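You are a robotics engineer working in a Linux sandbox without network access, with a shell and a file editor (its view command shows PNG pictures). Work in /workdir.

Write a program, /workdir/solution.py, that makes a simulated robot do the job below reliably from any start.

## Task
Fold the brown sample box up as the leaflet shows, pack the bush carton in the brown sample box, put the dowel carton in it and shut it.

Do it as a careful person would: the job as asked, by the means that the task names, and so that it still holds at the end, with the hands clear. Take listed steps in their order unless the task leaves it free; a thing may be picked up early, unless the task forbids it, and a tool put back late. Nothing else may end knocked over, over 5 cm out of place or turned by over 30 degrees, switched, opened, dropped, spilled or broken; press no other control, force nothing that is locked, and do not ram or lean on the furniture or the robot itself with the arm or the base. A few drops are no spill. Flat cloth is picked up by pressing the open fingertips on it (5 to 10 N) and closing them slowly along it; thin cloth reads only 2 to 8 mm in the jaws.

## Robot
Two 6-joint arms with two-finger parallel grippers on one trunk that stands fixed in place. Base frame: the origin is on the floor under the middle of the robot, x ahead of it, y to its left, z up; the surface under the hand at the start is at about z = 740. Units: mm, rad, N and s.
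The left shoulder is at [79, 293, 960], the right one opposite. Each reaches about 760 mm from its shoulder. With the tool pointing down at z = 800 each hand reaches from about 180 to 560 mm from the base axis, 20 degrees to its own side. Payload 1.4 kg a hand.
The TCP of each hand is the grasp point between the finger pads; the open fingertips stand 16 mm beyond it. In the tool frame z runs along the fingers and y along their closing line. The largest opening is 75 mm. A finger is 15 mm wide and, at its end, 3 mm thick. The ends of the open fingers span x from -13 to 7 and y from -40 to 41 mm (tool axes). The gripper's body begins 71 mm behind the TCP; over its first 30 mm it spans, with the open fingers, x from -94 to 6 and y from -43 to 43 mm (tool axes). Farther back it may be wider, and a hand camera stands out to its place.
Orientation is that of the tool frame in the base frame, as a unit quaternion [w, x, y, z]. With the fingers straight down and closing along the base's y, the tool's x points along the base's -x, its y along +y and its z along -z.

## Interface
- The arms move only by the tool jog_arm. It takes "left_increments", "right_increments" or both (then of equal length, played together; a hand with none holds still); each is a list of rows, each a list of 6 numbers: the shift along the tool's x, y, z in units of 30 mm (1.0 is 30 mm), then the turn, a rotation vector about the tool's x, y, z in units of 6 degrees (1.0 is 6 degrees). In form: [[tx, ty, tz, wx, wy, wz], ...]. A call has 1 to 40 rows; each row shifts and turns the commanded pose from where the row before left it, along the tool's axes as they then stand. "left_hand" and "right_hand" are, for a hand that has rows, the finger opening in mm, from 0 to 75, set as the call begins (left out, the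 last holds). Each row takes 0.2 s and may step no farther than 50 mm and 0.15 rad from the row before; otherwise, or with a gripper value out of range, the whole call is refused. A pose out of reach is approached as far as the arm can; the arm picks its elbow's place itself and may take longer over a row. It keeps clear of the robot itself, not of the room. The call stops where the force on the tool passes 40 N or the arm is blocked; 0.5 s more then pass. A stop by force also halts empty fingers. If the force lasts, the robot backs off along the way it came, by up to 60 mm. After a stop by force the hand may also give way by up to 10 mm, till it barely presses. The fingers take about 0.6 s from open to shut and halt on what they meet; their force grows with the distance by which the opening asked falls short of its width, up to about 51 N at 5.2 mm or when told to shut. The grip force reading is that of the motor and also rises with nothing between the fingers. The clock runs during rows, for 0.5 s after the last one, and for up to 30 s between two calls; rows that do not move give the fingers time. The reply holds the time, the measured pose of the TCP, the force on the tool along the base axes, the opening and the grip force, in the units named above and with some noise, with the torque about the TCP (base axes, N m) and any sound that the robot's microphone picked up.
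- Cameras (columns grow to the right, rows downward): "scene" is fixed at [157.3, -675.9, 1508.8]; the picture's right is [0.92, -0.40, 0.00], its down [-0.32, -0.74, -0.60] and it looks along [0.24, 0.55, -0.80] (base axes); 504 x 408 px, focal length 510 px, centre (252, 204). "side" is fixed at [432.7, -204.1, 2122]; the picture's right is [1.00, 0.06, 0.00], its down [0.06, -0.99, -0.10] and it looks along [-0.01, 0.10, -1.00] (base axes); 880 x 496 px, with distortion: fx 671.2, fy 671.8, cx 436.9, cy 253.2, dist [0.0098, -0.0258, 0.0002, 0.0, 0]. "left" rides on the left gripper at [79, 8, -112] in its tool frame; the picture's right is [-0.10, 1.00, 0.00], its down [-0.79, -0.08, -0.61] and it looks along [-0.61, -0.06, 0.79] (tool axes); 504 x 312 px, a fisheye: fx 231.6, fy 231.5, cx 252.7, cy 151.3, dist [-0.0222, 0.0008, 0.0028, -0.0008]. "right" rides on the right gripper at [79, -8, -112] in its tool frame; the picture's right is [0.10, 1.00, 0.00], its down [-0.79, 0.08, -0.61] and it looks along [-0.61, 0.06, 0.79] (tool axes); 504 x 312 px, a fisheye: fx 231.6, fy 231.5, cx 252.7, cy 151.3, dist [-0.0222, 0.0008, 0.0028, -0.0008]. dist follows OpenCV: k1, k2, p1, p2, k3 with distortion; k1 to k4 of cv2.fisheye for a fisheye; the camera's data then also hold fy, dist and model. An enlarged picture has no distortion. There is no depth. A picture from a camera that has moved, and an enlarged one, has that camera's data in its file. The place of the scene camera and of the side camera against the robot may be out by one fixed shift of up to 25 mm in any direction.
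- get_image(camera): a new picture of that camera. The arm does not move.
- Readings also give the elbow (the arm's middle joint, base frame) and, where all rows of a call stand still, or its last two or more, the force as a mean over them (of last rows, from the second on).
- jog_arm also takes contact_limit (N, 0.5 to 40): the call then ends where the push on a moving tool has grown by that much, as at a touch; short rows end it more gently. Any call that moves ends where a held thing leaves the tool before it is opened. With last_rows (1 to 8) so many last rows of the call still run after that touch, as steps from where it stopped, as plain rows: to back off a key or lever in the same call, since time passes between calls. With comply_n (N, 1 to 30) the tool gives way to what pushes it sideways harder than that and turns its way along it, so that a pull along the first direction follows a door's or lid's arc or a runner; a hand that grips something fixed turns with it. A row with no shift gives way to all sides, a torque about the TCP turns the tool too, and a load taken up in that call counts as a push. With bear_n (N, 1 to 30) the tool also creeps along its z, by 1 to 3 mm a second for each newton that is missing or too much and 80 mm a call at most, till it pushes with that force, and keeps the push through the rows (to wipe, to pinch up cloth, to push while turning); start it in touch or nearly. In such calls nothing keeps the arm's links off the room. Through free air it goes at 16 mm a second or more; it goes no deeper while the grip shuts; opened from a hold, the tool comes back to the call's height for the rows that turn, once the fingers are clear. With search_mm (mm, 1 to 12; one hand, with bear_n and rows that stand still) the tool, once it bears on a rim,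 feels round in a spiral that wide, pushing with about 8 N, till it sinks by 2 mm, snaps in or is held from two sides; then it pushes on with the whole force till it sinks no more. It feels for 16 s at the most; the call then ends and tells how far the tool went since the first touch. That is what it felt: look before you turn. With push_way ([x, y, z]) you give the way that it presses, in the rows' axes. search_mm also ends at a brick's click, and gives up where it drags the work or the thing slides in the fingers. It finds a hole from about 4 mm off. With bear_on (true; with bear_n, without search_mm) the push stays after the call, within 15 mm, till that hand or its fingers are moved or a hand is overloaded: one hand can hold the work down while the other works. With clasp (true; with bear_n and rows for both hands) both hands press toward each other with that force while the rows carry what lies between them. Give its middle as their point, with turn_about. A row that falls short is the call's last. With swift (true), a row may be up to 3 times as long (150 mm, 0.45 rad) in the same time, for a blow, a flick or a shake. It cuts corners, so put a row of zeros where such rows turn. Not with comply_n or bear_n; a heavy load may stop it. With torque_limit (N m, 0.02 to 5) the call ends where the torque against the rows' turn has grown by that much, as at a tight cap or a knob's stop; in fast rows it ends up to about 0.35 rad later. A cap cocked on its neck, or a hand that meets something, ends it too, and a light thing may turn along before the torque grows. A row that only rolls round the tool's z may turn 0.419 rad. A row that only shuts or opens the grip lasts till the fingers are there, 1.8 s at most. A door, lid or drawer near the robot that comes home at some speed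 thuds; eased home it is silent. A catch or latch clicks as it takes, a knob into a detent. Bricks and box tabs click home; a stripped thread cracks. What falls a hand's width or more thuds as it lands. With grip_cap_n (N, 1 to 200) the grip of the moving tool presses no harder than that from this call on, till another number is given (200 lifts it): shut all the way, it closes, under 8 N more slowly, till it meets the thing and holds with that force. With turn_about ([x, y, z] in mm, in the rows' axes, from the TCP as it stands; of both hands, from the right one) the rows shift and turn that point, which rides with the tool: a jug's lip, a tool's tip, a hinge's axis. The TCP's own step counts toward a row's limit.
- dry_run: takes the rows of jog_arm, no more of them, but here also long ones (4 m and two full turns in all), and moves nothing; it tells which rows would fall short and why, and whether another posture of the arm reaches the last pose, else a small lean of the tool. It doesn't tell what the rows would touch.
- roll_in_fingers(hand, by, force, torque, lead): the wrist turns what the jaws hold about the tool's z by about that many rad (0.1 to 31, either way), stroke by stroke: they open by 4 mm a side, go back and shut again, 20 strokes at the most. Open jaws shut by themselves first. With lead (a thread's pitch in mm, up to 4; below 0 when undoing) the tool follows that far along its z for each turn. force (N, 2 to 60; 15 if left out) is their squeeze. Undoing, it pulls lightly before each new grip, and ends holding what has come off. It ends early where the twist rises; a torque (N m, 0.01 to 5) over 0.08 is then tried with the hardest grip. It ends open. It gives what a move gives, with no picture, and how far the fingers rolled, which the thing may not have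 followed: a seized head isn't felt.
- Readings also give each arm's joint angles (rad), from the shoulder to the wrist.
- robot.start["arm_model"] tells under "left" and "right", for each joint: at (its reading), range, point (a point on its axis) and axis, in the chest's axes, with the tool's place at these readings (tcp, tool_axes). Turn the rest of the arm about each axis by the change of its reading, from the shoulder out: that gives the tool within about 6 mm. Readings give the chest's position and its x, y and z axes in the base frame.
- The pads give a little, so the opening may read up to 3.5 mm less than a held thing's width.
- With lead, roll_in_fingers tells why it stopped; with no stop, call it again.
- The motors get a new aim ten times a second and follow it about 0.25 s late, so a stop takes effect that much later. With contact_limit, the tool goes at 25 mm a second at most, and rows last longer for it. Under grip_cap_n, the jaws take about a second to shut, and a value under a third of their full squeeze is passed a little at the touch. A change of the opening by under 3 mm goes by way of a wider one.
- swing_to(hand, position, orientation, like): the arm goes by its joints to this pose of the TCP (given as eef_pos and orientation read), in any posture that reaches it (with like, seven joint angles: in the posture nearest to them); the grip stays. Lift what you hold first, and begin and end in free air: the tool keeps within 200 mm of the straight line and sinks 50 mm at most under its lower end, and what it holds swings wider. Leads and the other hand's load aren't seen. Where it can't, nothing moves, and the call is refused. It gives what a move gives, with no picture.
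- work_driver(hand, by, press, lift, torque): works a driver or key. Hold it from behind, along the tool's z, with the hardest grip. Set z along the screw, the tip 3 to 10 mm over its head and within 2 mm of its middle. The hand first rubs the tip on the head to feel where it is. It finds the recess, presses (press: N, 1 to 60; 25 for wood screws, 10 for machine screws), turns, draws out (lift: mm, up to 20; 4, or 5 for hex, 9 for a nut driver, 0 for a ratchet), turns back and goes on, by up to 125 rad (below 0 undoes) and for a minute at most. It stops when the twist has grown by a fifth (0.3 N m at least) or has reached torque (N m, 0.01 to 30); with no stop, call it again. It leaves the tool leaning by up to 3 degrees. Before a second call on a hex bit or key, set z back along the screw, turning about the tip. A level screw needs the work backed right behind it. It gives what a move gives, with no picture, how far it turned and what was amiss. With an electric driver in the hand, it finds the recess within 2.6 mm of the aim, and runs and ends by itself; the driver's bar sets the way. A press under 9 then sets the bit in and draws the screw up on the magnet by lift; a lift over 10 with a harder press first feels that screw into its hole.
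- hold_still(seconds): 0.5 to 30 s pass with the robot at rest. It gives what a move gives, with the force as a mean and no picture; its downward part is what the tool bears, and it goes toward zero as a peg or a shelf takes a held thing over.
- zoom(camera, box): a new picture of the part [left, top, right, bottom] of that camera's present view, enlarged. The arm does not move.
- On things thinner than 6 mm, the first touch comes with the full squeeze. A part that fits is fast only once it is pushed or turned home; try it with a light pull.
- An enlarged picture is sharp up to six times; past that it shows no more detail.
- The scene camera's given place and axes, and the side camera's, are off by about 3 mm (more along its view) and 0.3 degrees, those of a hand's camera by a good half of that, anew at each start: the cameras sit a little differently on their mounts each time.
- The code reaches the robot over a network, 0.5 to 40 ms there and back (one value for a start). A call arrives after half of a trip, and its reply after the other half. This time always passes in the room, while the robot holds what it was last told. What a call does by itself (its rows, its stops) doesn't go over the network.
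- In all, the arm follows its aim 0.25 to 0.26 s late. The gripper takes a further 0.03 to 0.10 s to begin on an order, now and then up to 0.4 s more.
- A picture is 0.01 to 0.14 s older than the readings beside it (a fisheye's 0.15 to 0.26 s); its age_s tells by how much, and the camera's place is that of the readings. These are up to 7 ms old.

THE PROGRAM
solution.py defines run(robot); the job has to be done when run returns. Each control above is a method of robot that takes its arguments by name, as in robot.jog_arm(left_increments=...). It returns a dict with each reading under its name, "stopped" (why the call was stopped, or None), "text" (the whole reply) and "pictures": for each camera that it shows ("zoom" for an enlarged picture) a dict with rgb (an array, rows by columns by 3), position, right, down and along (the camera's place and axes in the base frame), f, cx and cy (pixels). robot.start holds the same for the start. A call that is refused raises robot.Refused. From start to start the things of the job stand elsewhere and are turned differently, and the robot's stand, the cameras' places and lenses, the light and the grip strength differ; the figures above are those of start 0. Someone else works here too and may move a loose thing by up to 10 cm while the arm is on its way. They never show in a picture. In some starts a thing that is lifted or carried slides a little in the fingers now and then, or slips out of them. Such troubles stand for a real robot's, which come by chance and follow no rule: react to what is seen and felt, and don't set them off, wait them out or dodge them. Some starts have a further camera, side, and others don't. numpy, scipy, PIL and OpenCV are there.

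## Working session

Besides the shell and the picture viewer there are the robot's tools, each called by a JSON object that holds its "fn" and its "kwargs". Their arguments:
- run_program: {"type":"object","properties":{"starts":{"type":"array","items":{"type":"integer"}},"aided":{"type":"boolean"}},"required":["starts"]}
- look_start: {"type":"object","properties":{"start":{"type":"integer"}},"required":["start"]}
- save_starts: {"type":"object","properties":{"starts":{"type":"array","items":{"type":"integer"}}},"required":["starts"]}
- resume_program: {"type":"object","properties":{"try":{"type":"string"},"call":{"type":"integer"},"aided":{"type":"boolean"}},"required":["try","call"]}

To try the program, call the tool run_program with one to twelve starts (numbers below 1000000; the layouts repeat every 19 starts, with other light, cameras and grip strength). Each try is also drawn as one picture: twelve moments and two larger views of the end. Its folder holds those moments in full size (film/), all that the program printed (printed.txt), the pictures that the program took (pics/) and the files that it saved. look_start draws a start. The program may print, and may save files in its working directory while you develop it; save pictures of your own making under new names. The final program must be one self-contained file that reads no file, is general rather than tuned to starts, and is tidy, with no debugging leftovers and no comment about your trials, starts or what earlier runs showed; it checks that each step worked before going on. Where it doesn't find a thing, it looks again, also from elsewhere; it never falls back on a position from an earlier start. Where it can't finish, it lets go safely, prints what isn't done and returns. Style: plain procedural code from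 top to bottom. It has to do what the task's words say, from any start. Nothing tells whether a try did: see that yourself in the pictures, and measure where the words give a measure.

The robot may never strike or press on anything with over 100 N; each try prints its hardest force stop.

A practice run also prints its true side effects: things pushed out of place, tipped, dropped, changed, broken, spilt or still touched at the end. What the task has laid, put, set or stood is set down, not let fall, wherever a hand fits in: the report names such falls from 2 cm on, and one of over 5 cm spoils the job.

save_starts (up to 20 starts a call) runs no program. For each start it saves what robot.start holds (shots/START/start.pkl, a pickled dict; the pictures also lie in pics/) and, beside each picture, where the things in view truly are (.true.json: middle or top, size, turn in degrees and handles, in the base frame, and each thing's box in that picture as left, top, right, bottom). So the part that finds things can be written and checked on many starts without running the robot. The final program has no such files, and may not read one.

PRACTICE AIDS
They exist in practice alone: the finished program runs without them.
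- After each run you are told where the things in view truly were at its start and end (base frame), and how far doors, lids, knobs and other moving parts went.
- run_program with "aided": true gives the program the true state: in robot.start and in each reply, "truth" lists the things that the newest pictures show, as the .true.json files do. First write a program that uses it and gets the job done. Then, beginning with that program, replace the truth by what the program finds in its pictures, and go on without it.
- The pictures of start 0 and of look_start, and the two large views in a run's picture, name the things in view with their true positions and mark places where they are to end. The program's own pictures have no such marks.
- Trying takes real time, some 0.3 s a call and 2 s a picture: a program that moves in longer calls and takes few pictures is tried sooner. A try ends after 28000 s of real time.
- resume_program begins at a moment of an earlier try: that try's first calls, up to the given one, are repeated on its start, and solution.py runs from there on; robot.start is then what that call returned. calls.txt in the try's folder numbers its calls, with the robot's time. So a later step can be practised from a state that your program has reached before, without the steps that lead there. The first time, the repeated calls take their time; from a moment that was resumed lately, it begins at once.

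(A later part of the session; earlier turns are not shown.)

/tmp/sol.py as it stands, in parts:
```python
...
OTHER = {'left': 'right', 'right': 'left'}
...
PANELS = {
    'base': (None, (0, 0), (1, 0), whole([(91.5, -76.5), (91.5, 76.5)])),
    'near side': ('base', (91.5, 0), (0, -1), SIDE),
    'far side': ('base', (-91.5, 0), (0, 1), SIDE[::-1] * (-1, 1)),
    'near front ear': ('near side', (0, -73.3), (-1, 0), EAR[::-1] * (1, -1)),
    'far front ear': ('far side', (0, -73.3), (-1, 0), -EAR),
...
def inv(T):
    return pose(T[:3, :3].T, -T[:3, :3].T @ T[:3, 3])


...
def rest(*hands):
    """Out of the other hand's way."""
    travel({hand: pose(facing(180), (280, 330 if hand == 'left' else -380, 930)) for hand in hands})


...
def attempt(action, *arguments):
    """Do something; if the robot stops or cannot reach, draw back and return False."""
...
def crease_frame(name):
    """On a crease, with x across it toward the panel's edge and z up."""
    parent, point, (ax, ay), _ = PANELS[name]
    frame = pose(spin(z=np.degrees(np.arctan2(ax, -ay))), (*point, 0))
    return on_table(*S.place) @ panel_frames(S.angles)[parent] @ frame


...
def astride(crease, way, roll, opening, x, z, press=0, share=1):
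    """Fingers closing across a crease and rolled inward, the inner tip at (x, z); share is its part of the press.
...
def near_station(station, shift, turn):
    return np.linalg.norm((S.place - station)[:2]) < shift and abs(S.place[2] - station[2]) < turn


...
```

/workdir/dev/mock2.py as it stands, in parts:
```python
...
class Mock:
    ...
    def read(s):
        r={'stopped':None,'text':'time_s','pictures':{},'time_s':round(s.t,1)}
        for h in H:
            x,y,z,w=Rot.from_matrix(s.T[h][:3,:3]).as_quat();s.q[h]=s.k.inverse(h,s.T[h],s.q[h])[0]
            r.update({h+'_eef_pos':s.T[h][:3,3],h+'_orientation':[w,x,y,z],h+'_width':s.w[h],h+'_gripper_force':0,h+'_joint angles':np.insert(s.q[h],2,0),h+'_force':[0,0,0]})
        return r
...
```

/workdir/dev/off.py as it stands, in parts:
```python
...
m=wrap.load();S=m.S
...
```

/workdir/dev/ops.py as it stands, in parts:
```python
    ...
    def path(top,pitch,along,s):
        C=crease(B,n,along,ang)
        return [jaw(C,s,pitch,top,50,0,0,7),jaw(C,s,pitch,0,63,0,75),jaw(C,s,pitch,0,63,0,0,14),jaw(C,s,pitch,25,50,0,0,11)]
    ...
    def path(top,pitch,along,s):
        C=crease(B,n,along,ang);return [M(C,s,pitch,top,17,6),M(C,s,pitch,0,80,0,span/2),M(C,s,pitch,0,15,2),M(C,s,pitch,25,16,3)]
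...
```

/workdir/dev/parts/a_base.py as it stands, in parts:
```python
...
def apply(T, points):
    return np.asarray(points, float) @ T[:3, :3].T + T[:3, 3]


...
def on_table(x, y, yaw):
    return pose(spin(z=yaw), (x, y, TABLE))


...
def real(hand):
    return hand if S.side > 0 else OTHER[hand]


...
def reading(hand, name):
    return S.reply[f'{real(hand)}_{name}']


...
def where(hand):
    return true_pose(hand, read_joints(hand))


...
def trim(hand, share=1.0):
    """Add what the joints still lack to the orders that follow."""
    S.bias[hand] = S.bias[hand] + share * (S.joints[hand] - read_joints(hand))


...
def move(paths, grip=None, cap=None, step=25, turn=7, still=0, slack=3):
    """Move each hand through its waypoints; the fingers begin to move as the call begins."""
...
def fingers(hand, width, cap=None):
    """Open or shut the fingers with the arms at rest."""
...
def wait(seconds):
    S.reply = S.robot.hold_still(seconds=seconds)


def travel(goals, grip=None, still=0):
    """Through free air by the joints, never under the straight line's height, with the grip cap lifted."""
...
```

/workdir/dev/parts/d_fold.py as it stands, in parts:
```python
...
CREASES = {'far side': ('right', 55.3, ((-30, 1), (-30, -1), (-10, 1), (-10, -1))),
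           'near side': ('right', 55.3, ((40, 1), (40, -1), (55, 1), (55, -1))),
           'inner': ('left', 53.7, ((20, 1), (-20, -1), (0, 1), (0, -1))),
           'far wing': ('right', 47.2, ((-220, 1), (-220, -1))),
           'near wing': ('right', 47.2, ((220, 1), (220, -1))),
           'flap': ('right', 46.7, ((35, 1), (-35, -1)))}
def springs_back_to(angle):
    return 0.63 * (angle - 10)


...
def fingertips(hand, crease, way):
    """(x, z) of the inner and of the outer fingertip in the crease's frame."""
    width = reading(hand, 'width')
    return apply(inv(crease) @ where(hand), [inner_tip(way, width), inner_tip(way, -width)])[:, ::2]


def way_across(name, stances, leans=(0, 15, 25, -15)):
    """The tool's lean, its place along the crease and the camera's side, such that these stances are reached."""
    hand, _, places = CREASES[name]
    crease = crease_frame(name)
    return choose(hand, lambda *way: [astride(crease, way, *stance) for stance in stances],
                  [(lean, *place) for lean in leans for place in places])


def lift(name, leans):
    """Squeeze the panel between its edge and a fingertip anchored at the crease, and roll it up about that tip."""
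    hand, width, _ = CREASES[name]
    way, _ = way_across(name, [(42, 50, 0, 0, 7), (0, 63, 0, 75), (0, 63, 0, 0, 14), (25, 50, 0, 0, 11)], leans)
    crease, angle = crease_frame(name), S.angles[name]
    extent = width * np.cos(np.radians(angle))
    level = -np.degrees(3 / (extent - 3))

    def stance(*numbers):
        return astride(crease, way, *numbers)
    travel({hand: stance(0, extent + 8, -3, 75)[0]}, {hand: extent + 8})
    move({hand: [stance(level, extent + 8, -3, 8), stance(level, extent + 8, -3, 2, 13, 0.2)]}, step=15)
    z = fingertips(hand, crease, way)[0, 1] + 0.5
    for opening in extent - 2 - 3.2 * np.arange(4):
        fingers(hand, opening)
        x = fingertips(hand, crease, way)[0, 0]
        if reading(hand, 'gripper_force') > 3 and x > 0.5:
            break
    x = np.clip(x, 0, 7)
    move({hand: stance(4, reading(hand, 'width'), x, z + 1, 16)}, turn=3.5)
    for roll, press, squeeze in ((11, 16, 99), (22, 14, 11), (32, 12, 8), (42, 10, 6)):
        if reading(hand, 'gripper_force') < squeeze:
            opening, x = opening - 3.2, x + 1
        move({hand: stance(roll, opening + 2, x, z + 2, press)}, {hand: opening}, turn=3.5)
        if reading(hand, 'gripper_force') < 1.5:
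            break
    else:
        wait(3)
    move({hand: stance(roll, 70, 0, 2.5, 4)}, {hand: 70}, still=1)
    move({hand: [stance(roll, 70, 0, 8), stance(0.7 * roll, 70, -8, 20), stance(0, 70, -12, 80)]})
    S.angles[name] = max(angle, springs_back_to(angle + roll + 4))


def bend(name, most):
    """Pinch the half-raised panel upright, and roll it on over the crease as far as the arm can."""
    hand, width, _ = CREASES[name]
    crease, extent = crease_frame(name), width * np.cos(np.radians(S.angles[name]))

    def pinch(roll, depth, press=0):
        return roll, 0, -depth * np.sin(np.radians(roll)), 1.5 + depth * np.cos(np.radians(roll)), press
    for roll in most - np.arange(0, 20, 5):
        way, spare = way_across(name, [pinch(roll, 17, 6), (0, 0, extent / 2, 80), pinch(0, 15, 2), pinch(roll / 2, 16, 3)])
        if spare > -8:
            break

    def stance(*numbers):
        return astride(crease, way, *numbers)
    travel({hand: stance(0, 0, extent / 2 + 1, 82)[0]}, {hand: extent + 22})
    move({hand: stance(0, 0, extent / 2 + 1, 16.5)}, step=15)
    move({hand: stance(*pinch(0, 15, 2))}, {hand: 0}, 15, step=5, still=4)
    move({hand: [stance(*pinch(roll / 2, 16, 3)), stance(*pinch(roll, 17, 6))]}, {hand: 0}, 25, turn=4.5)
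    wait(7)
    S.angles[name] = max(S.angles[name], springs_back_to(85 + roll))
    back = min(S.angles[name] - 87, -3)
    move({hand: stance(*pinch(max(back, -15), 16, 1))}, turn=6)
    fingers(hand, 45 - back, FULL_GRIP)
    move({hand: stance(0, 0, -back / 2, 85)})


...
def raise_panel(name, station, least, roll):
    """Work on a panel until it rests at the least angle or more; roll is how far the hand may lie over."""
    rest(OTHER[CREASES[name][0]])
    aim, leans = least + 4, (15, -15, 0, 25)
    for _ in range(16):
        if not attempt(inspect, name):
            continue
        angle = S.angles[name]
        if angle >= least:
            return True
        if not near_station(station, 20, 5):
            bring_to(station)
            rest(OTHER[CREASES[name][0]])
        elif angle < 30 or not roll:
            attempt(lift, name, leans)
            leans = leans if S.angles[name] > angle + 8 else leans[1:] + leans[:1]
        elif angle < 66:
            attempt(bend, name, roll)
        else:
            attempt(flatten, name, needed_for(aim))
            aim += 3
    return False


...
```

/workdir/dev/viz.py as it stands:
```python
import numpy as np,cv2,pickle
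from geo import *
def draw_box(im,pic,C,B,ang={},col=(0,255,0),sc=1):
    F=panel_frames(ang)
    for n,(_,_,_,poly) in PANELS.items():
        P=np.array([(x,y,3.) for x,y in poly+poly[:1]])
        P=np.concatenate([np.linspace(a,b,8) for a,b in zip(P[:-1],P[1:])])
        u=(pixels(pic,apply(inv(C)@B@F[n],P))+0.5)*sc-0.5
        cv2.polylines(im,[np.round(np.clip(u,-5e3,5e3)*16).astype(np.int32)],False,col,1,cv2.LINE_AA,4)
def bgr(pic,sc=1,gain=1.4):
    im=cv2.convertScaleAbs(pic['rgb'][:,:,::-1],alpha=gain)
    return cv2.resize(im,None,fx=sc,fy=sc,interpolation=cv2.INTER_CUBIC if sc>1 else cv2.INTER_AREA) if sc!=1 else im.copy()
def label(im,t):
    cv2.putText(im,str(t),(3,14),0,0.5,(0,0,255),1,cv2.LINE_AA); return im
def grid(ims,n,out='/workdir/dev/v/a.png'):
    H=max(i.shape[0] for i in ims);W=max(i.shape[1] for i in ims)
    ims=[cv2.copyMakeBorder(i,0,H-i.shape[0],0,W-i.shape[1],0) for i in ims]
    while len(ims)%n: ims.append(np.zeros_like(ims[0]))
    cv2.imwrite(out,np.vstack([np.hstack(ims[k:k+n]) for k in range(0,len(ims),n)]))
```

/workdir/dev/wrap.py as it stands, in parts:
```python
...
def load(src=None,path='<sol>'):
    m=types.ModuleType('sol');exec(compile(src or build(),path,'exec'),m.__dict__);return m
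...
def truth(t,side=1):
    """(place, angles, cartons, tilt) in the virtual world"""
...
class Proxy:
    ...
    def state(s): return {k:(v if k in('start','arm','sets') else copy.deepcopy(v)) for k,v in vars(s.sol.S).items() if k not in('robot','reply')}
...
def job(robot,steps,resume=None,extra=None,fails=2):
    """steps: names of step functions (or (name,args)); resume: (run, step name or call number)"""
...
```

```bash
cd /workdir/dev
cat off.py | head -40; grep -n "look\|==" ../runs/066_start3/printed.txt | head -12; sed -n 84,88p ../runs/066_start3/calls.txt | cut -c1-200
python - <<'E'
import re
s=open('parts/d_fold.py').read()
a=s.index('def lift(name, leans):');b=s.index('def bend(')
new='''def lift(name, leans):
    """Squeeze the panel between its edge and a fingertip anchored at the crease, and roll it up about that tip.
    Each tightening lets the anchor slip outward a little, so it starts behind the crease."""
    hand, width, _ = CREASES[name]
    way, _ = way_across(name, [(42, 50, 0, 0, 7), (0, 66, -7, 75), (0, 60, -3, 0, 18), (25, 50, 0, 0, 11)], leans)
    crease, angle = crease_frame(name), S.angles[name]
    extent = width * np.cos(np.radians(angle))
    opening = extent + (3.5 if angle < 8 else -2)

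    def stance(*numbers):
        return astride(crease, way, *numbers)

    def astraddle(width, x, z, *press):
        return stance(-np.degrees(3 / width), width, x, z, *press)
    x = extent - opening - 3.5
    travel({hand: stance(0, opening + 8, x, 75)[0]}, {hand: opening + 8})
    move({hand: astraddle(opening + 8, x, 9)}, step=15, still=1)
    trim(hand)
    move({hand: [astraddle(opening + 8, x, 3), astraddle(opening + 8, x, 2, 5, 0)]}, step=3)
    fingers(hand, opening)
    x, z = fingertips(hand, crease, way)[0]
    move({hand: astraddle(opening, x, z, 18, 0.4)})
    for roll, press, squeeze in ((-3, 18, 99), (2, 18, 0), (7, 18, 99), (14, 17, 99), (23, 14, 9), (32, 12, 8), (42, 10, 6)):
        if reading(hand, 'gripper_force') < squeeze:
            opening, x = opening - 3.2, x + 2
        move({hand: stance(roll, opening + 1, x, z + 0.5, press, 0.4 if roll < 0 else 1)}, {hand: opening}, turn=3.5)
        if roll > 10 and reading(hand, 'gripper_force') < 1.5:
            break
    else:
        wait(3)
    move({hand: stance(roll, 70, 0, 2.5, 4)}, {hand: 70}, still=1)
    S.bias[hand] = np.zeros(6)
    move({hand: [stance(roll, 70, 0, 8), stance(0.7 * roll, 70, -8, 20), stance(0, 70, -12, 80)]})
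    S.angles[name] = max(angle, springs_back_to(angle + roll + 4))


'''
s=s[:a]+new+s[b:]
s=s.replace("aim, leans = least + 4, (15, -15, 0, 25)","aim, leans = least + 4, (0, 15, -15, 25)")
open('parts/d_fold.py','w').write(s)
E
cat > lt.py <<'E'
"""detailed trace of lift passes: lt.py RUN [all]"""
import sys,glob
from off import *
for run in sorted(glob.glob(f'/workdir/runs/{sys.argv[1]}*')):
    d=pickle.load(open(run+'/dev.pkl','rb'));seq=[];cur=None
    for l in d['log']:
        if 'lift' in l['stack']:
            if cur is None: cur=[];seq.append(cur)
            cur.append(l)
        else: cur=None
    for c in seq:
        side=d['hist'][c[0]['n']].get('side',1)
        tr=[wrap.truth(l['r'].get('truth'),side) for l in c]
        state(d,c[0]['n'])
        h=[h for h in m.HANDS if m.real(h)+'_increments' in c[0]['args']][0]
        q=m.apply(m.inv(m.on_table(*S.place))@m.where(h),m.TIP)
        n=min((np.linalg.norm(q[:2]-m.PANELS[n][3].mean(0)),n) for n in m.CREASES if m.CREASES[n][0]==h)[1]
        a0=tr[0][1].get(n,0);out=[]
        if a0>8 and len(sys.argv)<3: continue
        for l,t in zip(c[1:-2],tr[1:-2]):
            if l['name']!='jog_arm' or l['n'] not in d['hist']: continue
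            state(d,l['n']);T=m.where(h);w=m.reading(h,'width')
            Tc=m.inv(m.crease_frame(n))@T
            lean=np.degrees(np.arcsin(Tc[1,2]))
            tx=5 if (Tc[:3,0][2]<-.1) else -8 if Tc[:3,0][2]>.1 else 0
            tp=m.apply(Tc,[(tx,-w/2,16),(tx,w/2,16)]);tp=tp[np.argsort(tp[:,0])]
            roll=np.degrees(np.arctan2(tp[1,2]-tp[0,2],tp[1,0]-tp[0,0]));a=t[1].get(n,0)
            if a<1 and roll<0: out.append(f"x{tp[0,0]:.1f} z{tp[0,2]:.1f}/{tp[1,2]:.1f} w{w:.1f} G{m.reading(h,'gripper_force'):.0f}")
            else: out.append(f"[r{roll:.0f} d{a-roll:.1f} w{w:.0f} G{m.reading(h,'gripper_force'):.0f}]")
        top=max(t[1].get(n,0) for t in tr)
        print(run[-9:],c[0]['n'],n[:6],f'lean{lean:.0f} a{a0:.0f}','OK ' if top>30 else 'BAD',f'{top:.0f}','|'.join(out))
E
cat > ../solution.py <<'E'
import sys; sys.path.insert(0,'/workdir/dev')
import wrap
def lifts(m,P):
    S=m.S
    for name,station in (('far side',None),('far wing',None),('inner',None),('flap',m.LID_STATION),('near wing',m.NEAR_WING_STATION),('near side',None)):
        if station and not m.near_station(station,12,3):
            for k in range(2):
                m.attempt(m.drag,station);m.attempt(m.overlook)
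                if m.near_station(station,14,4): break
        m.rest(m.OTHER[m.CREASES[name][0]])
        for k in range(3):
            m.attempt(m.inspect,name)
            if S.angles[name]>10: break
            m.attempt(m.lift,name,(0,15,-15,25))
def run(robot): wrap.job(robot,['find_blank','park_cartons','lay_out_blank',lifts],fails=5)
E
```

```text
"""offline: rebuild views from a logged run"""
import wrap,pickle,glob,numpy as np,copy,time,cv2
from viz import grid,label,bgr
m=wrap.load();S=m.S
def D(run): return pickle.load(open(glob.glob(f'/workdir/runs/{run}')[0]+'/dev.pkl','rb'))
class R:
    def __init__(s,e): s.e=e
    def get_image(s,camera): return {'pictures':{camera:s.e['pic']}}
def rec(d,n): return [l for l in d['log'] if l['n']<=n and 'left_eef_pos' in l['r']][-1]
def state(d,n):
    vars(S).update(copy.deepcopy(d['hist'][n]));S.reply=rec(d,n)['r']
def view(d,e,fresh=True):
    if fresh: state(d,e['n']-1)
    S.reply=rec(d,e['n'])['r'];S.robot=R(e)
    return m.snap(m.real(e['cam']))
def overlay(v,M,ang,sc=1,tag=''):
    im=bgr(v.lens,sc,170/max(np.percentile(v.lens['rgb'],90),60));F=m.panel_frames(ang)
    for n,(p,_) in m.RIMS.items():
        u=(m.pixels(v,m.apply(M@F[n],p+(0,0,1.5)))+.5)*sc-.5
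        cv2.polylines(im,[np.round(np.clip(u,-3e3,3e3)*16).astype('i4')],True,(0,255,0),1,cv2.LINE_AA,4)
    return label(im,tag)
1:== find_blank True call 12 t9 [ 352 -135  167]
8:== park_cartons True call 53 t66 [ 352 -135  167]
9:56 t69 look r  [ 351 -136  167]  d[-1.1 -1.2 -0.1]  
10:65 t88 look r  [340 -44 180]  d[-3.4 -0.   0.1]  
11:== lay_out_blank True call 83 t104 [344 -44 180]
12:86 t114 look r  [341 -46 179]  d[-2.5 -1.1 -0.2] fside -1/0 
13:98 t139 look r  [338 -48 179]  d[-1.6 -3.1 -0.4] fside -1/0 
14:110 t154 look r  [333 -47 179]  d[-1.4 -2.  -0.4] fside -2/0 
15:120 t177 look r  [333 -48 179]  d[-1.  -2.5 -0.5] fside -1/0 
16:131 t200 look r  [331 -48 179]  d[-1.7 -2.7 -0.6] fside -1/0 
17:142 t225 look r  [326 -48 179]  d[-2.4 -2.  -0.8] fside -2/0 
18:153 t240 look r  [323 -47 179]  d[-3.5 -0.4 -0.5] fside -2/0 
84 111.0 s jog_arm
85 113.9 s jog_arm
86 113.9 s get_image
87 119.8 s jog_arm
88 122.7 s jog_arm
```

{"fn": "run_program", "kwargs": {"starts": [3,4,8,6], "aided": true}}

```text
start 3: the program ran to its end; ended at 459 s after 321 calls; force stops 0; side effects: none; picture: runs/067_start3/film.png
truly, at the start (base frame, mm): brown sample box middle [352.0, -135.0, 741.0], turned 167.0 degrees; bush carton middle [612.0, 173.0, 748.0], turned -75.0 degrees; brown sample box inside top [351.0, -136.0, 743.0], turned 167.0 degrees; dowel carton middle [439.0, 100.0, 748.0], turned -34.0 degrees; brown sample box right side middle [235.0, -109.0, 741.0], turned to -0.0 degrees (shut 90.0, open 0.0); brown sample box back wall middle [329.0, -237.0, 741.0], turned to -0.0 degrees (shut 90.0, open 0.0); brown sample box front wall middle [374.0, -33.0, 741.0], turned to -0.0 degrees (shut 90.0, open 0.0); brown sample box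 right back ear middle [213.0, -209.0, 741.0], turned to 0.0 degrees (shut 90.0, open 0.0); brown sample box right front ear middle [258.0, -9.0, 741.0], turned to -0.0 degrees (shut 90.0, open 0.0); brown sample box wall top middle [381.0, -3.0, 741.0], turned to -0.0 degrees (shut 90.0, open 0.0); brown sample box left side middle [468.0, -161.0, 741.0], turned to -0.0 degrees (shut 90.0, open 0.0); brown sample box inner wall middle [388.0, 27.0, 741.0], turned to -0.0 degrees (shut 90.0, open 0.0); brown sample box left back ear middle [445.0, -261.0, 741.0], turned to 0.0 degrees (shut 90.0, open 0.0); brown sample box left front ear middle [490.0, -61.0, 741.0], turned to -0.0 degrees (shut 90.0, open 0.0); brown sample box lid middle [307.0, -333.0, 741.0], turned to 0.0 degrees (shut 90.0, open 0.0); brown sample box right lid wing middle [201.0, -313.0, 741.0], turned to 0.0 degrees (shut 90.0, open 0.0)
truly, at the end (base frame, mm): brown sample box middle [385.0, -24.0, 741.0], turned 178.0 degrees; bush carton middle [421.0, 250.0, 748.0], turned 0.0 degrees; brown sample box inside top [385.0, -25.0, 743.0], turned 178.0 degrees; dowel carton middle [312.0, 251.0, 748.0], turned 0.0 degrees; brown sample box right side middle [268.0, -19.0, 752.0], turned to 21.3 degrees (shut 90.0, open 0.0); brown sample box right back ear middle [264.0, -121.0, 752.0], turned to 0.2 degrees (shut 90.0, open 0.0); brown sample box back wall middle [381.0, -128.0, 742.0], turned to 0.1 degrees (shut 90.0, open 0.0); brown sample box right front ear middle [272.0, 84.0, 752.0], turned to 0.2 degrees (shut 90.0, open 0.0); brown sample box right lid wing middle [271.0, -226.0, 749.0], turned to 21.1 degrees (shut 90.0, open 0.0); brown sample box front wall middle [389.0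, 81.0, 742.0], turned to 0.4 degrees (shut 90.0, open 0.0); brown sample box lid middle [377.0, -227.0, 742.0], turned to -0.1 degrees (shut 90.0, open 0.0); brown sample box wall top middle [391.0, 111.0, 742.0], turned to 0.2 degrees (shut 90.0, open 0.0); brown sample box inner wall middle [392.0, 140.0, 752.0], turned to 22.1 degrees (shut 90.0, open 0.0); brown sample box left side middle [504.0, -28.0, 742.0], turned to 0.0 degrees (shut 90.0, open 0.0); brown sample box left back ear middle [500.0, -131.0, 742.0], turned to 0.1 degrees (shut 90.0, open 0.0); brown sample box left front ear middle [508.0, 74.0, 742.0], turned to 0.3 degrees (shut 90.0, open 0.0)
truly, parts that move: brown sample box right side turns from 90 (shut) to 0 (open) degrees: -0 at the start, -0 to 48 on the way, 21.3 at the end; brown sample box back wall turns from 90 (shut) to 0 (open) degrees: -0 at the start, -0.2 to 0.2 on the way, 0.1 at the end; brown sample box front wall turns from 90 (shut) to 0 (open) degrees: -0 at the start, -0.5 to 0.4 on the way, 0.4 at the end; brown sample box right back ear turns from 90 (shut) to 0 (open) degrees: 0 at the start, 0 to 0.2 on the way, 0.2 at the end; brown sample box right front ear turns from 90 (shut) to 0 (open) degrees: -0 at the start, -0 to 0.2 on the way, 0.2 at the end; brown sample box wall top turns from 90 (shut) to 0 (open) degrees: -0 at the start, -2.5 to 7 on the way, 0.2 at the end; brown sample box left side turns from 90 (shut) to 0 (open) degrees: -0 at the start, -0 to 8.7 on the way, 0 at the end; brown sample box inner wall turns from 90 (shut) to 0 (open) degrees: -0 at the start, -0 to 47 on the way, 22.1 at the end
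== find_blank True call 12 t9 [ 352 -135  167]
14 t12 carton dowel l True [437  97 -34] [-1.8 -3.4 -0.3]
20 t18 carton dowel l True [435  99 -34] [-1.7 -2.5 -0.1]
29 t31 carton bush l True [609 173 105] [-2.7 -0.3  0.4]
37 t46 carton bush l True [477 199 104] [-0.4 -1.8 -0.5]
== park_cartons True call 44 t56 [ 352 -135  167]
47 t59 look r  [ 349 -136  167]  d[-2.1 -0.9 -0.4]  
56 t82 look r  [340 -37 181]  d[-2.9 -0.8 -0.1]  
== lay_out_blank True call 74 t98 [343 -36 181]
77 t108 look r  [341 -38 181]  d[-1.5 -1.5 -0.2] fside -1/0 
90 t133 look r  [342 -39 181]  d[-0.5 -2.4 -0.5] fside -1/0 
103 t159 look r  [344 -39 180]  d[-0.4 -2.9 -0.3] fside 1/1 
117 t184 look r  [344 -40 180]  d[-0.4 -4.3 -0.4] fside 5/0 fwing -1/0 
130 t200 look r  [343 -40 181]  d[-1.6 -3.6 -0.2] fside 5/0 fwing 1/1 
143 t216 look r  [344 -40 181]  d[-0.9 -3.8 -0.5] fside 5/0 fwing -3/1 
157 t237 look l  [342 -39 180]  d[-1.4 -3.1 -0.2] inne 1/0 
  [169] ['attempt', 'lift'] stopped in row 3 (left hand): the held thing left the tool; the commanded pose is now the measured one
174 t258 look l  [342 -39 180]  d[-1.3 -2.9 -0.1] inne 7/9 
191 t281 look l  [342 -39 180]  d[-1.7 -2.6 -0.2] inne 20/22 
200 t298 look r  [366 -26 178]  d[-3.7 -0.2 -0.1]  
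203 t302 look r  [366 -29 179]  d[-3.5 -3.8  0.2] flap 1/0 
217 t320 look r  [367 -33 179]  d[-2.2 -5.1 -0.2] inne 18/22 flap 4/4 
234 t342 look r  [365 -34 179]  d[-3.6 -4.5  0.3] inne 17/22 flap 23/23 
243 t358 look r  [388 -25 178]  d[-3.  -1.4 -0.1]  
246 t362 look r  [390 -25 178]  d[-1.5 -2.2 -0.3] nwing -5/0 
259 t377 look r  [388 -24 178]  d[-2.6 -0.6  0. ] nwing -4/0 
276 t401 look r  [389 -25 178]  d[-1.3 -0.9  0.2] nwing 19/21 
279 t403 look r  [388 -23 178]  d[-2.6  0.5 -0. ] nside 2/0 
292 t420 look r  [385 -24 178]  d[-3.5 -0.1 -0.1] nside 2/1 
306 t437 look r  [384 -23 178]  d[-3.5  1.  -0.2] nside 5/5 
== lifts None call 321 t459 [385 -24 178]
wall 297 near side:21 far side:0 near front ear:0 far front ear:0 near back ear:0 far back ear:0 front:0 top:0 inner:22 back:0 lid:-0 near wing:21

start 4: the program ran to its end; ended at 381 s after 261 calls; force stops 0; side effects: none; picture: runs/067_start4/film.png
truly, at the start (base frame, mm): brown sample box middle [424.0, -219.0, 741.0], turned -177.0 degrees; bush carton middle [618.0, 111.0, 748.0], turned 9.0 degrees; brown sample box inside top [424.0, -221.0, 743.0], turned -177.0 degrees; dowel carton middle [452.0, 284.0, 748.0], turned -49.0 degrees; brown sample box front wall middle [419.0, -115.0, 741.0], turned to -0.0 degrees (shut 90.0, open 0.0); brown sample box right side middle [305.0, -225.0, 741.0], turned to -0.0 degrees (shut 90.0, open 0.0); brown sample box right front ear middle [301.0, -122.0, 741.0], turned to -0.0 degrees (shut 90.0, open 0.0); brown sample box wall top middle [418.0, -84.0, 741.0], turned to -0.0 degrees (shut 90.0, open 0.0); brown sample box inner wall middle [417.0, -54.0, 741.0], turned to -0.0 degrees (shut 90.0, open 0.0); brown sample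 box back wall middle [429.0, -324.0, 741.0], turned to -0.0 degrees (shut 90.0, open 0.0); brown sample box right back ear middle [310.0, -327.0, 741.0], turned to 0.0 degrees (shut 90.0, open 0.0); brown sample box left side middle [543.0, -214.0, 741.0], turned to -0.0 degrees (shut 90.0, open 0.0); brown sample box left front ear middle [538.0, -112.0, 741.0], turned to -0.0 degrees (shut 90.0, open 0.0); brown sample box left back ear middle [548.0, -317.0, 741.0], turned to 0.0 degrees (shut 90.0, open 0.0); brown sample box lid middle [433.0, -423.0, 741.0], turned to 0.0 degrees (shut 90.0, open 0.0); brown sample box right lid wing middle [325.0, -431.0, 741.0], turned to 0.0 degrees (shut 90.0, open 0.0)
truly, at the end (base frame, mm): brown sample box middle [393.0, -24.0, 741.0], turned 177.0 degrees; bush carton middle [309.0, 247.0, 748.0], turned 0.0 degrees; brown sample box inside top [393.0, -25.0, 743.0], turned 177.0 degrees; dowel carton middle [452.0, 284.0, 748.0], turned -49.0 degrees; brown sample box right side middle [275.0, -18.0, 750.0], turned to 18.1 degrees (shut 90.0, open 0.0); brown sample box right back ear middle [270.0, -120.0, 750.0], turned to 0.1 degrees (shut 90.0, open 0.0); brown sample box right front ear middle [281.0, 85.0, 750.0], turned to 0.2 degrees (shut 90.0, open 0.0); brown sample box back wall middle [387.0, -128.0, 742.0], turned to 0.1 degrees (shut 90.0, open 0.0); brown sample box right lid wing middle [276.0, -225.0, 749.0], turned to 21.1 degrees (shut 90.0, open 0.0); brown sample box front wall middle [398.0, 80.0, 742.0], turned to 0.4 degrees (shut 90.0, open 0.0); brown sample box lid middle [382.0, -227.0, 742.0], turned to -0.1 degrees (shut 90.0, open 0.0); brown sample box wall top middle [400.0,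 111.0, 742.0], turned to 0.2 degrees (shut 90.0, open 0.0); brown sample box inner wall middle [401.0, 140.0, 751.0], turned to 18.2 degrees (shut 90.0, open 0.0); brown sample box left side middle [512.0, -30.0, 742.0], turned to 0.5 degrees (shut 90.0, open 0.0); brown sample box left back ear middle [506.0, -132.0, 742.0], turned to 0.1 degrees (shut 90.0, open 0.0); brown sample box lid flap middle [378.0, -320.0, 749.0], turned to 20.0 degrees (shut 90.0, open 0.0)
truly, parts that move: brown sample box front wall turns from 90 (shut) to 0 (open) degrees: -0 at the start, -0.5 to 0.4 on the way, 0.4 at the end; brown sample box right side turns from 90 (shut) to 0 (open) degrees: -0 at the start, -0 to 43.2 on the way, 18.1 at the end; brown sample box right front ear turns from 90 (shut) to 0 (open) degrees: -0 at the start, -0 to 0.2 on the way, 0.2 at the end; brown sample box wall top turns from 90 (shut) to 0 (open) degrees: -0 at the start, -1.7 to 6 on the way, 0.2 at the end; brown sample box inner wall turns from 90 (shut) to 0 (open) degrees: -0 at the start, -0 to 40.7 on the way, 18.2 at the end; brown sample box back wall turns from 90 (shut) to 0 (open) degrees: -0 at the start, -0.1 to 0.2 on the way, 0.1 at the end; brown sample box right back ear turns from 90 (shut) to 0 (open) degrees: 0 at the start, 0 to 0.1 on the way, 0.1 at the end; brown sample box left side turns from 90 (shut) to 0 (open) degrees: -0 at the start, -0.1 to 1.2 on the way, 0.5 at the end
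== find_blank True call 12 t8 [ 424 -219  183]
14 t12 carton bush l True [617 112   9] [-0.7  1.2  0.3]
22 t24 carton bush l True [467 163   9] [-1.6  3.   0.1]
== park_cartons True call 29 t34 [ 424 -219  183]
32 t37 look r  [ 425 -221  182]  d[ 0.6 -1.9 -0.2]  
41 t58 look r  [339 -53 181]  d[-2.5  2.7 -0.3]  
50 t74 look r  [339 -44 181]  d[-2.  1.  0.]  
== lay_out_blank True call 68 t90 [341 -45 180]
71 t99 look r  [339 -44 180]  d[-1.4  0.9 -0.1] fside -1/0 
84 t124 look r  [343 -45 180]  d[ 0.3 -0.9 -0.6] fside 0/0 
97 t150 look r  [347 -45 180]  d[ 0.3 -1.3 -0.5] fside 1/0 
111 t175 look r  [350 -46 179]  d[ 0.9 -1.9 -0.7] fside 5/1 fwing -2/1 
124 t192 look r  [349 -47 180]  d[ 0.1 -2.8 -0.7] fside 5/1 fwing -2/1 
137 t208 look r  [348 -45 180]  d[-1.3 -1.2 -0.4] fside 5/1 fwing -2/1 
151 t229 look l  [349 -45 180]  d[-0.8 -1.  -0.4] inne 1/0 
  choose way_across l (15, 0, 1) 3
166 t248 look l  [349 -43 180]  d[-0.6  0.6  0.1] inne -0/2 
  choose way_across l (15, 0, 1) 3
183 t271 look l  [350 -41 180]  d[-0.1  0.3 -0.1] inne 16/18 
192 t287 look r  [371 -24 178]  d[-2.2  0.8 -0.1]  
195 t290 look r  [372 -26 178]  d[-1.  -1.8  0.2] flap 1/0 
212 t313 look r  [370 -27 178]  d[-2.5 -1.8  0.2] flap 19/20 
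221 t329 look r  [392 -24 177]  d[-1.1 -0.  -0.2]  
224 t333 look r  [393 -23 177]  d[-0.5  0.6 -0.1] nwing -5/0 
241 t355 look r  [393 -22 177]  d[-1.   1.8  0.3] nwing 20/21 
244 t358 look r  [392 -21 177]  d[-2.2  3.  -0. ] nside 1/0 
261 t381 look r  [391 -21 177]  d[-2.2  2.8  0.1] nside 18/18 
== lifts None call 261 t381 [393 -24 177]
wall 251 near side:18 far side:0 near front ear:0 near back ear:0 far back ear:0 front:0 top:0 inner:18 back:0 lid:-0 near wing:21 flap:20

start 8: the program ran to its end; ended at 312 s after 226 calls; force stops 0; side effects: none; picture: runs/067_start8/film.png
truly, at the start (base frame, mm): brown sample box middle [356.0, -63.0, 741.0], turned -163.0 degrees; bush carton middle [461.0, 337.0, 748.0], turned 80.0 degrees; brown sample box inside top [356.0, -65.0, 743.0], turned -163.0 degrees; dowel carton middle [468.0, 195.0, 748.0], turned -1.0 degrees; brown sample box inner wall middle [308.0, 95.0, 741.0], turned to -0.0 degrees (shut 90.0, open 0.0); brown sample box right side middle [242.0, -98.0, 741.0], turned to -0.0 degrees (shut 90.0, open 0.0); brown sample box right front ear middle [212.0, 1.0, 741.0], turned to -0.0 degrees (shut 90.0, open 0.0); brown sample box wall top middle [317.0, 66.0, 741.0], turned to -0.0 degrees (shut 90.0, open 0.0); brown sample box front wall middle [326.0, 36.0, 741.0], turned to -0.0 degrees (shut 90.0, open 0.0); brown sample box left front ear middle [440.0, 69.0, 741.0], turned to -0.0 degrees (shut 90.0, open 0.0); brown sample box right back ear middle [271.0, -196.0, 741.0], turned to 0.0 degrees (shut 90.0, open 0.0); brown sample box back wall middle [386.0, -163.0, 741.0], turned to -0.0 degrees (shut 90.0, open 0.0); brown sample box left side middle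 [470.0, -29.0, 741.0], turned to -0.0 degrees (shut 90.0, open 0.0); brown sample box right lid wing middle [311.0, -292.0, 741.0], turned to 0.0 degrees (shut 90.0, open 0.0); brown sample box left back ear middle [499.0, -128.0, 741.0], turned to 0.0 degrees (shut 90.0, open 0.0); brown sample box lid middle [414.0, -258.0, 741.0], turned to 0.0 degrees (shut 90.0, open 0.0)
truly, at the end (base frame, mm): brown sample box middle [391.0, -19.0, 741.0], turned 178.0 degrees; bush carton middle [461.0, 337.0, 748.0], turned 80.0 degrees; brown sample box inside top [391.0, -20.0, 743.0], turned 178.0 degrees; dowel carton middle [307.0, 252.0, 748.0], turned 1.0 degrees; brown sample box right side middle [273.0, -15.0, 750.0], turned to 18.2 degrees (shut 90.0, open 0.0); brown sample box right back ear middle [270.0, -118.0, 750.0], turned to 0.1 degrees (shut 90.0, open 0.0); brown sample box right front ear middle [276.0, 87.0, 750.0], turned to 0.1 degrees (shut 90.0, open 0.0); brown sample box back wall middle [388.0, -123.0, 742.0], turned to 0.2 degrees (shut 90.0, open 0.0); brown sample box right lid wing middle [278.0, -222.0, 749.0], turned to 21.0 degrees (shut 90.0, open 0.0); brown sample box front wall middle [394.0, 86.0, 742.0], turned to 0.3 degrees (shut 90.0, open 0.0); brown sample box lid middle [385.0, -222.0, 742.0], turned to -0.2 degrees (shut 90.0, open 0.0); brown sample box wall top middle [395.0, 116.0, 742.0], turned to 0.3 degrees (shut 90.0, open 0.0); brown sample box inner wall middle [395.0, 146.0, 750.0], turned to 16.1 degrees (shut 90.0, open 0.0); brown sample box left side middle [508.0, -22.0, 751.0], turned to 20.0 degrees (shut 90.0, open 0.0); brown sample box left back ear middle [505.0, -125.0, 751.0], turned to 0.2 degrees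 (shut 90.0, open 0.0); brown sample box left front ear middle [511.0, 80.0, 751.0], turned to -0.1 degrees (shut 90.0, open 0.0)
truly, parts that move: brown sample box inner wall turns from 90 (shut) to 0 (open) degrees: -0 at the start, -0.1 to 37.5 on the way, 16.1 at the end; brown sample box right side turns from 90 (shut) to 0 (open) degrees: -0 at the start, -0 to 43.5 on the way, 18.2 at the end; brown sample box right front ear turns from 90 (shut) to 0 (open) degrees: -0 at the start, -0 to 0.1 on the way, 0.1 at the end; brown sample box wall top turns from 90 (shut) to 0 (open) degrees: -0 at the start, -0.8 to 7.1 on the way, 0.3 at the end; brown sample box front wall turns from 90 (shut) to 0 (open) degrees: -0 at the start, -0.3 to 0.5 on the way, 0.3 at the end; brown sample box left front ear turns from 90 (shut) to 0 (open) degrees: -0 at the start, -0.1 to -0 on the way, -0.1 at the end; brown sample box right back ear turns from 90 (shut) to 0 (open) degrees: 0 at the start, 0 to 0.1 on the way, 0.1 at the end; brown sample box back wall turns from 90 (shut) to 0 (open) degrees: -0 at the start, -0.1 to 0.3 on the way, 0.2 at the end
== find_blank True call 12 t8 [356 -63 197]
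14 t11 carton dowel l True [470 196  -2] [ 1.8  0.6 -1.1]
== park_cartons True call 21 t21 [356 -63 197]
24 t24 look r  [355 -67 196]  d[-0.8 -3.3 -0.5]  
33 t41 look r  [336 -38 184]  d[-2.  -1.4 -0.5]  
== lay_out_blank True call 51 t57 [338 -36 184]
54 t66 look r  [335 -39 184]  d[-3.4 -2.5 -0.5] fside -2/0 
71 t99 look r  [335 -41 184]  d[-1.7 -4.8 -0.7] fside 19/20 
74 t102 look r  [337 -41 184]  d[-0.3 -4.4 -0.5] fwing -0/0 
87 t118 look r  [335 -40 183]  d[-0.9 -3.4 -0.4] fwing -0/0 
100 t134 look r  [336 -40 183]  d[-0.5 -3.5 -0.4] fwing -0/0 
118 t162 look l  [337 -41 183]  d[ 0.3 -4.6 -0.3] inne -1/-0 
135 t185 look l  [336 -40 183]  d[-0.7 -3.1  0. ] inne 15/16 
144 t201 look r  [372 -23 179]  d[-2.5 -3.  -0. ]  
147 t204 look r  [374 -25 179]  d[-0.4 -5.2  0. ] flap 1/0 
164 t227 look r  [374 -26 179]  d[-0.3 -5.7 -0.1] flap 20/20 
173 t243 look r  [387 -22 178]  d[-2.  -3.1 -0.2]  
176 t246 look r  [390 -24 178]  d[ 0.5 -5.4 -0.4] nwing -3/0 
193 t269 look r  [388 -23 178]  d[-0.9 -4.6 -0.2] nwing 20/21 
196 t272 look r  [387 -21 178]  d[-2.6 -2.8 -0.3] nside -1/0 
209 t288 look r  [387 -21 178]  d[-2.9 -2.  -0.2] nside -1/0 
226 t312 look r  [388 -21 178]  d[-2.7 -2.  -0. ] nside 17/18 
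== lifts None call 226 t312 [391 -19 178]
wall 214 near side:18 far side:20 near front ear:0 far front ear:-0 near back ear:0 far back ear:0 front:0 top:0 inner:16 back:0 lid:-0 near wing:21

start 6: the program ran to its end; ended at 405 s after 283 calls; force stops 2, the hardest at 40 N; side effects: none; picture: runs/067_start6/film.png
truly, at the start (base frame, mm): brown sample box middle [452.0, -60.0, 741.0], turned 153.0 degrees; bush carton middle [542.0, 210.0, 748.0], turned 35.0 degrees; brown sample box inside top [452.0, -61.0, 743.0], turned 153.0 degrees; dowel carton middle [517.0, 302.0, 748.0], turned -172.0 degrees; brown sample box lid flap middle [315.0, -324.0, 741.0], turned to 0.0 degrees (shut 90.0, open 0.0); brown sample box lid middle [359.0, -240.0, 741.0], turned to 0.0 degrees (shut 90.0, open 0.0); brown sample box left lid wing middle [453.0, -293.0, 741.0], turned to 0.0 degrees (shut 90.0, open 0.0); brown sample box right lid wing middle [261.0, -193.0, 741.0], turned to 0.0 degrees (shut 90.0, open 0.0); brown sample box back wall middle [404.0, -152.0, 741.0], turned to -0.0 degrees (shut 90.0, open 0.0); brown sample box left back ear middle [511.0, -205.0, 741.0], turned to 0.0 degrees (shut 90.0, open 0.0); brown sample box right back ear middle [299.0, -96.0, 741.0], turned to 0.0 degrees (shut 90.0, open 0.0)
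truly, at the end (base frame, mm): brown sample box middle [390.0, -24.0, 742.0], turned 177.0 degrees; bush carton middle [413.0, 249.0, 748.0], turned 0.0 degrees; brown sample box inside top [389.0, -26.0, 743.0], turned 177.0 degrees; dowel carton middle [311.0, 250.0, 748.0], turned -179.0 degrees; brown sample box right side middle [272.0, -17.0, 751.0], turned to 19.7 degrees (shut 90.0, open 0.0); brown sample box right back ear middle [266.0, -119.0, 751.0], turned to 0.3 degrees (shut 90.0, open 0.0); brown sample box right front ear middle [279.0, 85.0, 751.0], turned to 0.2 degrees (shut 90.0, open 0.0); brown sample box back wall middle [383.0, -128.0, 742.0], turned to 0.0 degrees (shut 90.0, open 0.0); brown sample box right lid wing middle [271.0, -224.0, 749.0], turned to 21.1 degrees (shut 90.0, open 0.0); brown sample box front wall middle [396.0, 80.0, 742.0], turned to 0.3 degrees (shut 90.0, open 0.0); brown sample box lid middle [377.0, -227.0, 742.0], turned to -0.0 degrees (shut 90.0, open 0.0); brown sample box wall top middle [398.0, 111.0, 742.0], turned to 0.2 degrees (shut 90.0, open 0.0); brown sample box inner wall middle [399.0, 140.0, 749.0], turned to 16.0 degrees (shut 90.0, open 0.0); brown sample box left side middle [509.0, -31.0, 742.0], turned to 0.1 degrees (shut 90.0, open 0.0); brown sample box left back ear middle [502.0, -133.0, 742.0], turned to 0.2 degrees (shut 90.0, open 0.0); brown sample box lid flap middle [372.0, -320.0, 748.0], turned to 17.3 degrees (shut 90.0, open 0.0)
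truly, parts that move: brown sample box lid flap turns from 90 (shut) to 0 (open) degrees: 0 at the start, 0 to 43 on the way, 17.3 at the end; brown sample box lid turns from 90 (shut) to 0 (open) degrees: 0 at the start, -0.2 to 0.1 on the way, -0 at the end; brown sample box left lid wing turns from 90 (shut) to 0 (open) degrees: 0 at the start, 0 to 45.3 on the way, 21.6 at the end; brown sample box right lid wing turns from 90 (shut) to 0 (open) degrees: 0 at the start, 0 to 44.9 on the way, 21.1 at the end; brown sample box back wall turns from 90 (shut) to 0 (open) degrees: -0 at the start, -0.2 to 0.2 on the way, 0 at the end; brown sample box left back ear turns from 90 (shut) to 0 (open) degrees: 0 at the start, 0 to 0.2 on the way, 0.2 at the end; brown sample box right back ear turns from 90 (shut) to 0 (open) degrees: 0 at the start, 0 to 0.3 on the way, 0.3 at the end; brown sample box right front ear turns from 90 (shut) to 0 (open) degrees: -0 at the start, -0 to 0.2 on the way, 0.2 at the end
== find_blank True call 12 t9 [452 -60 152]
14 t13 carton dowel l True [516 307   8] [-1.1  5.4 -0.1]
23 t28 carton bush l True [543 213  35] [1.2 3.1 0. ]
  [24] ['move_carton', 'pick'] stopped in row 5 (left hand): the force on the tool passed its limit at 40 N (the readings are from after the stop); the commanded pose is now the measured one
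move_carton: stopped in row 5 (left hand): the force on the tool passed its limit at 40 N (the readings are from after the stop); the commanded pose is now the measured one
28 t33 carton bush l True [543 215  36] [1.2 5.  0.6]
== park_cartons True call 35 t43 [452 -60 152]
38 t47 look r  [453 -58 152]  d[0.7 1.9 0.2]  
47 t71 look r  [382 -31 167]  d[-0.4  3.3  0.1]  
56 t88 look r  [348 -37 176]  d[-0.9  2.7 -0.2]  
== lay_out_blank True call 74 t106 [348 -40 177]
77 t115 look r  [347 -38 177]  d[-1.3  1.2  0.8] fside 2/0 
90 t132 look r  [351 -39 177]  d[0.5 0.7 0.3] fside 2/0 
103 t149 look r  [352 -40 176]  d[0.1 0.1 0.1] fside 2/0 
117 t170 look r  [354 -40 175]  d[-0.1 -0.4 -0.4] fside 6/0 fwing 1/0 
130 t187 look r  [354 -41 175]  d[-0.1 -0.7 -0.8] fside 6/0 fwing -1/0 
143 t204 look r  [354 -40 175]  d[ 0.4 -1.1 -0.8] fside 6/0 fwing -2/1 
161 t233 look l  [353 -41 176]  d[-0.8 -0.9 -0.4] inne -1/-0 
  [170] ['attempt', 'lift'] stopped in row 2 (left hand): the force on the tool passed its limit at 40 N (the readings are from after the stop); the commanded pose is now the measured one
lift: stopped in row 2 (left hand): the force on the tool passed its limit at 40 N (the readings are from after the stop); the commanded pose is now the measured one
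174 t248 look l  [353 -44 176]  d[0.1 0.2 0.1] inne -2/0 
191 t272 look l  [352 -46 175]  d[-1.1 -1.5 -0.1] inne 14/16 
200 t290 look r  [374 -23 177]  d[-0.9  2.6 -0.1]  
203 t293 look r  [374 -27 177]  d[-0.7 -1.5  0.2] flap 1/0 
220 t317 look r  [374 -27 177]  d[-1.4 -1.6 -0. ] flap 17/17 
229 t333 look r  [387 -22 177]  d[-1.2  2.5  0.1]  
232 t336 look r  [387 -24 177]  d[-1.5  0.3  0.1] nwing -1/0 
249 t360 look r  [386 -22 177]  d[-2.7  1.9  0.3] nwing 21/21 
252 t363 look r  [386 -20 177]  d[-2.7  4.6  0.2] nside 0/0 
266 t381 look r  [386 -20 177]  d[-2.5  4.2  0.2] nside 1/0 
283 t404 look r  [388 -21 177]  d[-2.   3.1 -0.1] nside 19/20 
== lifts None call 283 t404 [390 -24 177]
wall 267 near side:20 far side:0 near front ear:0 near back ear:0 far back ear:0 front:0 top:0 inner:16 back:0 lid:-0 near wing:21 flap:17
```

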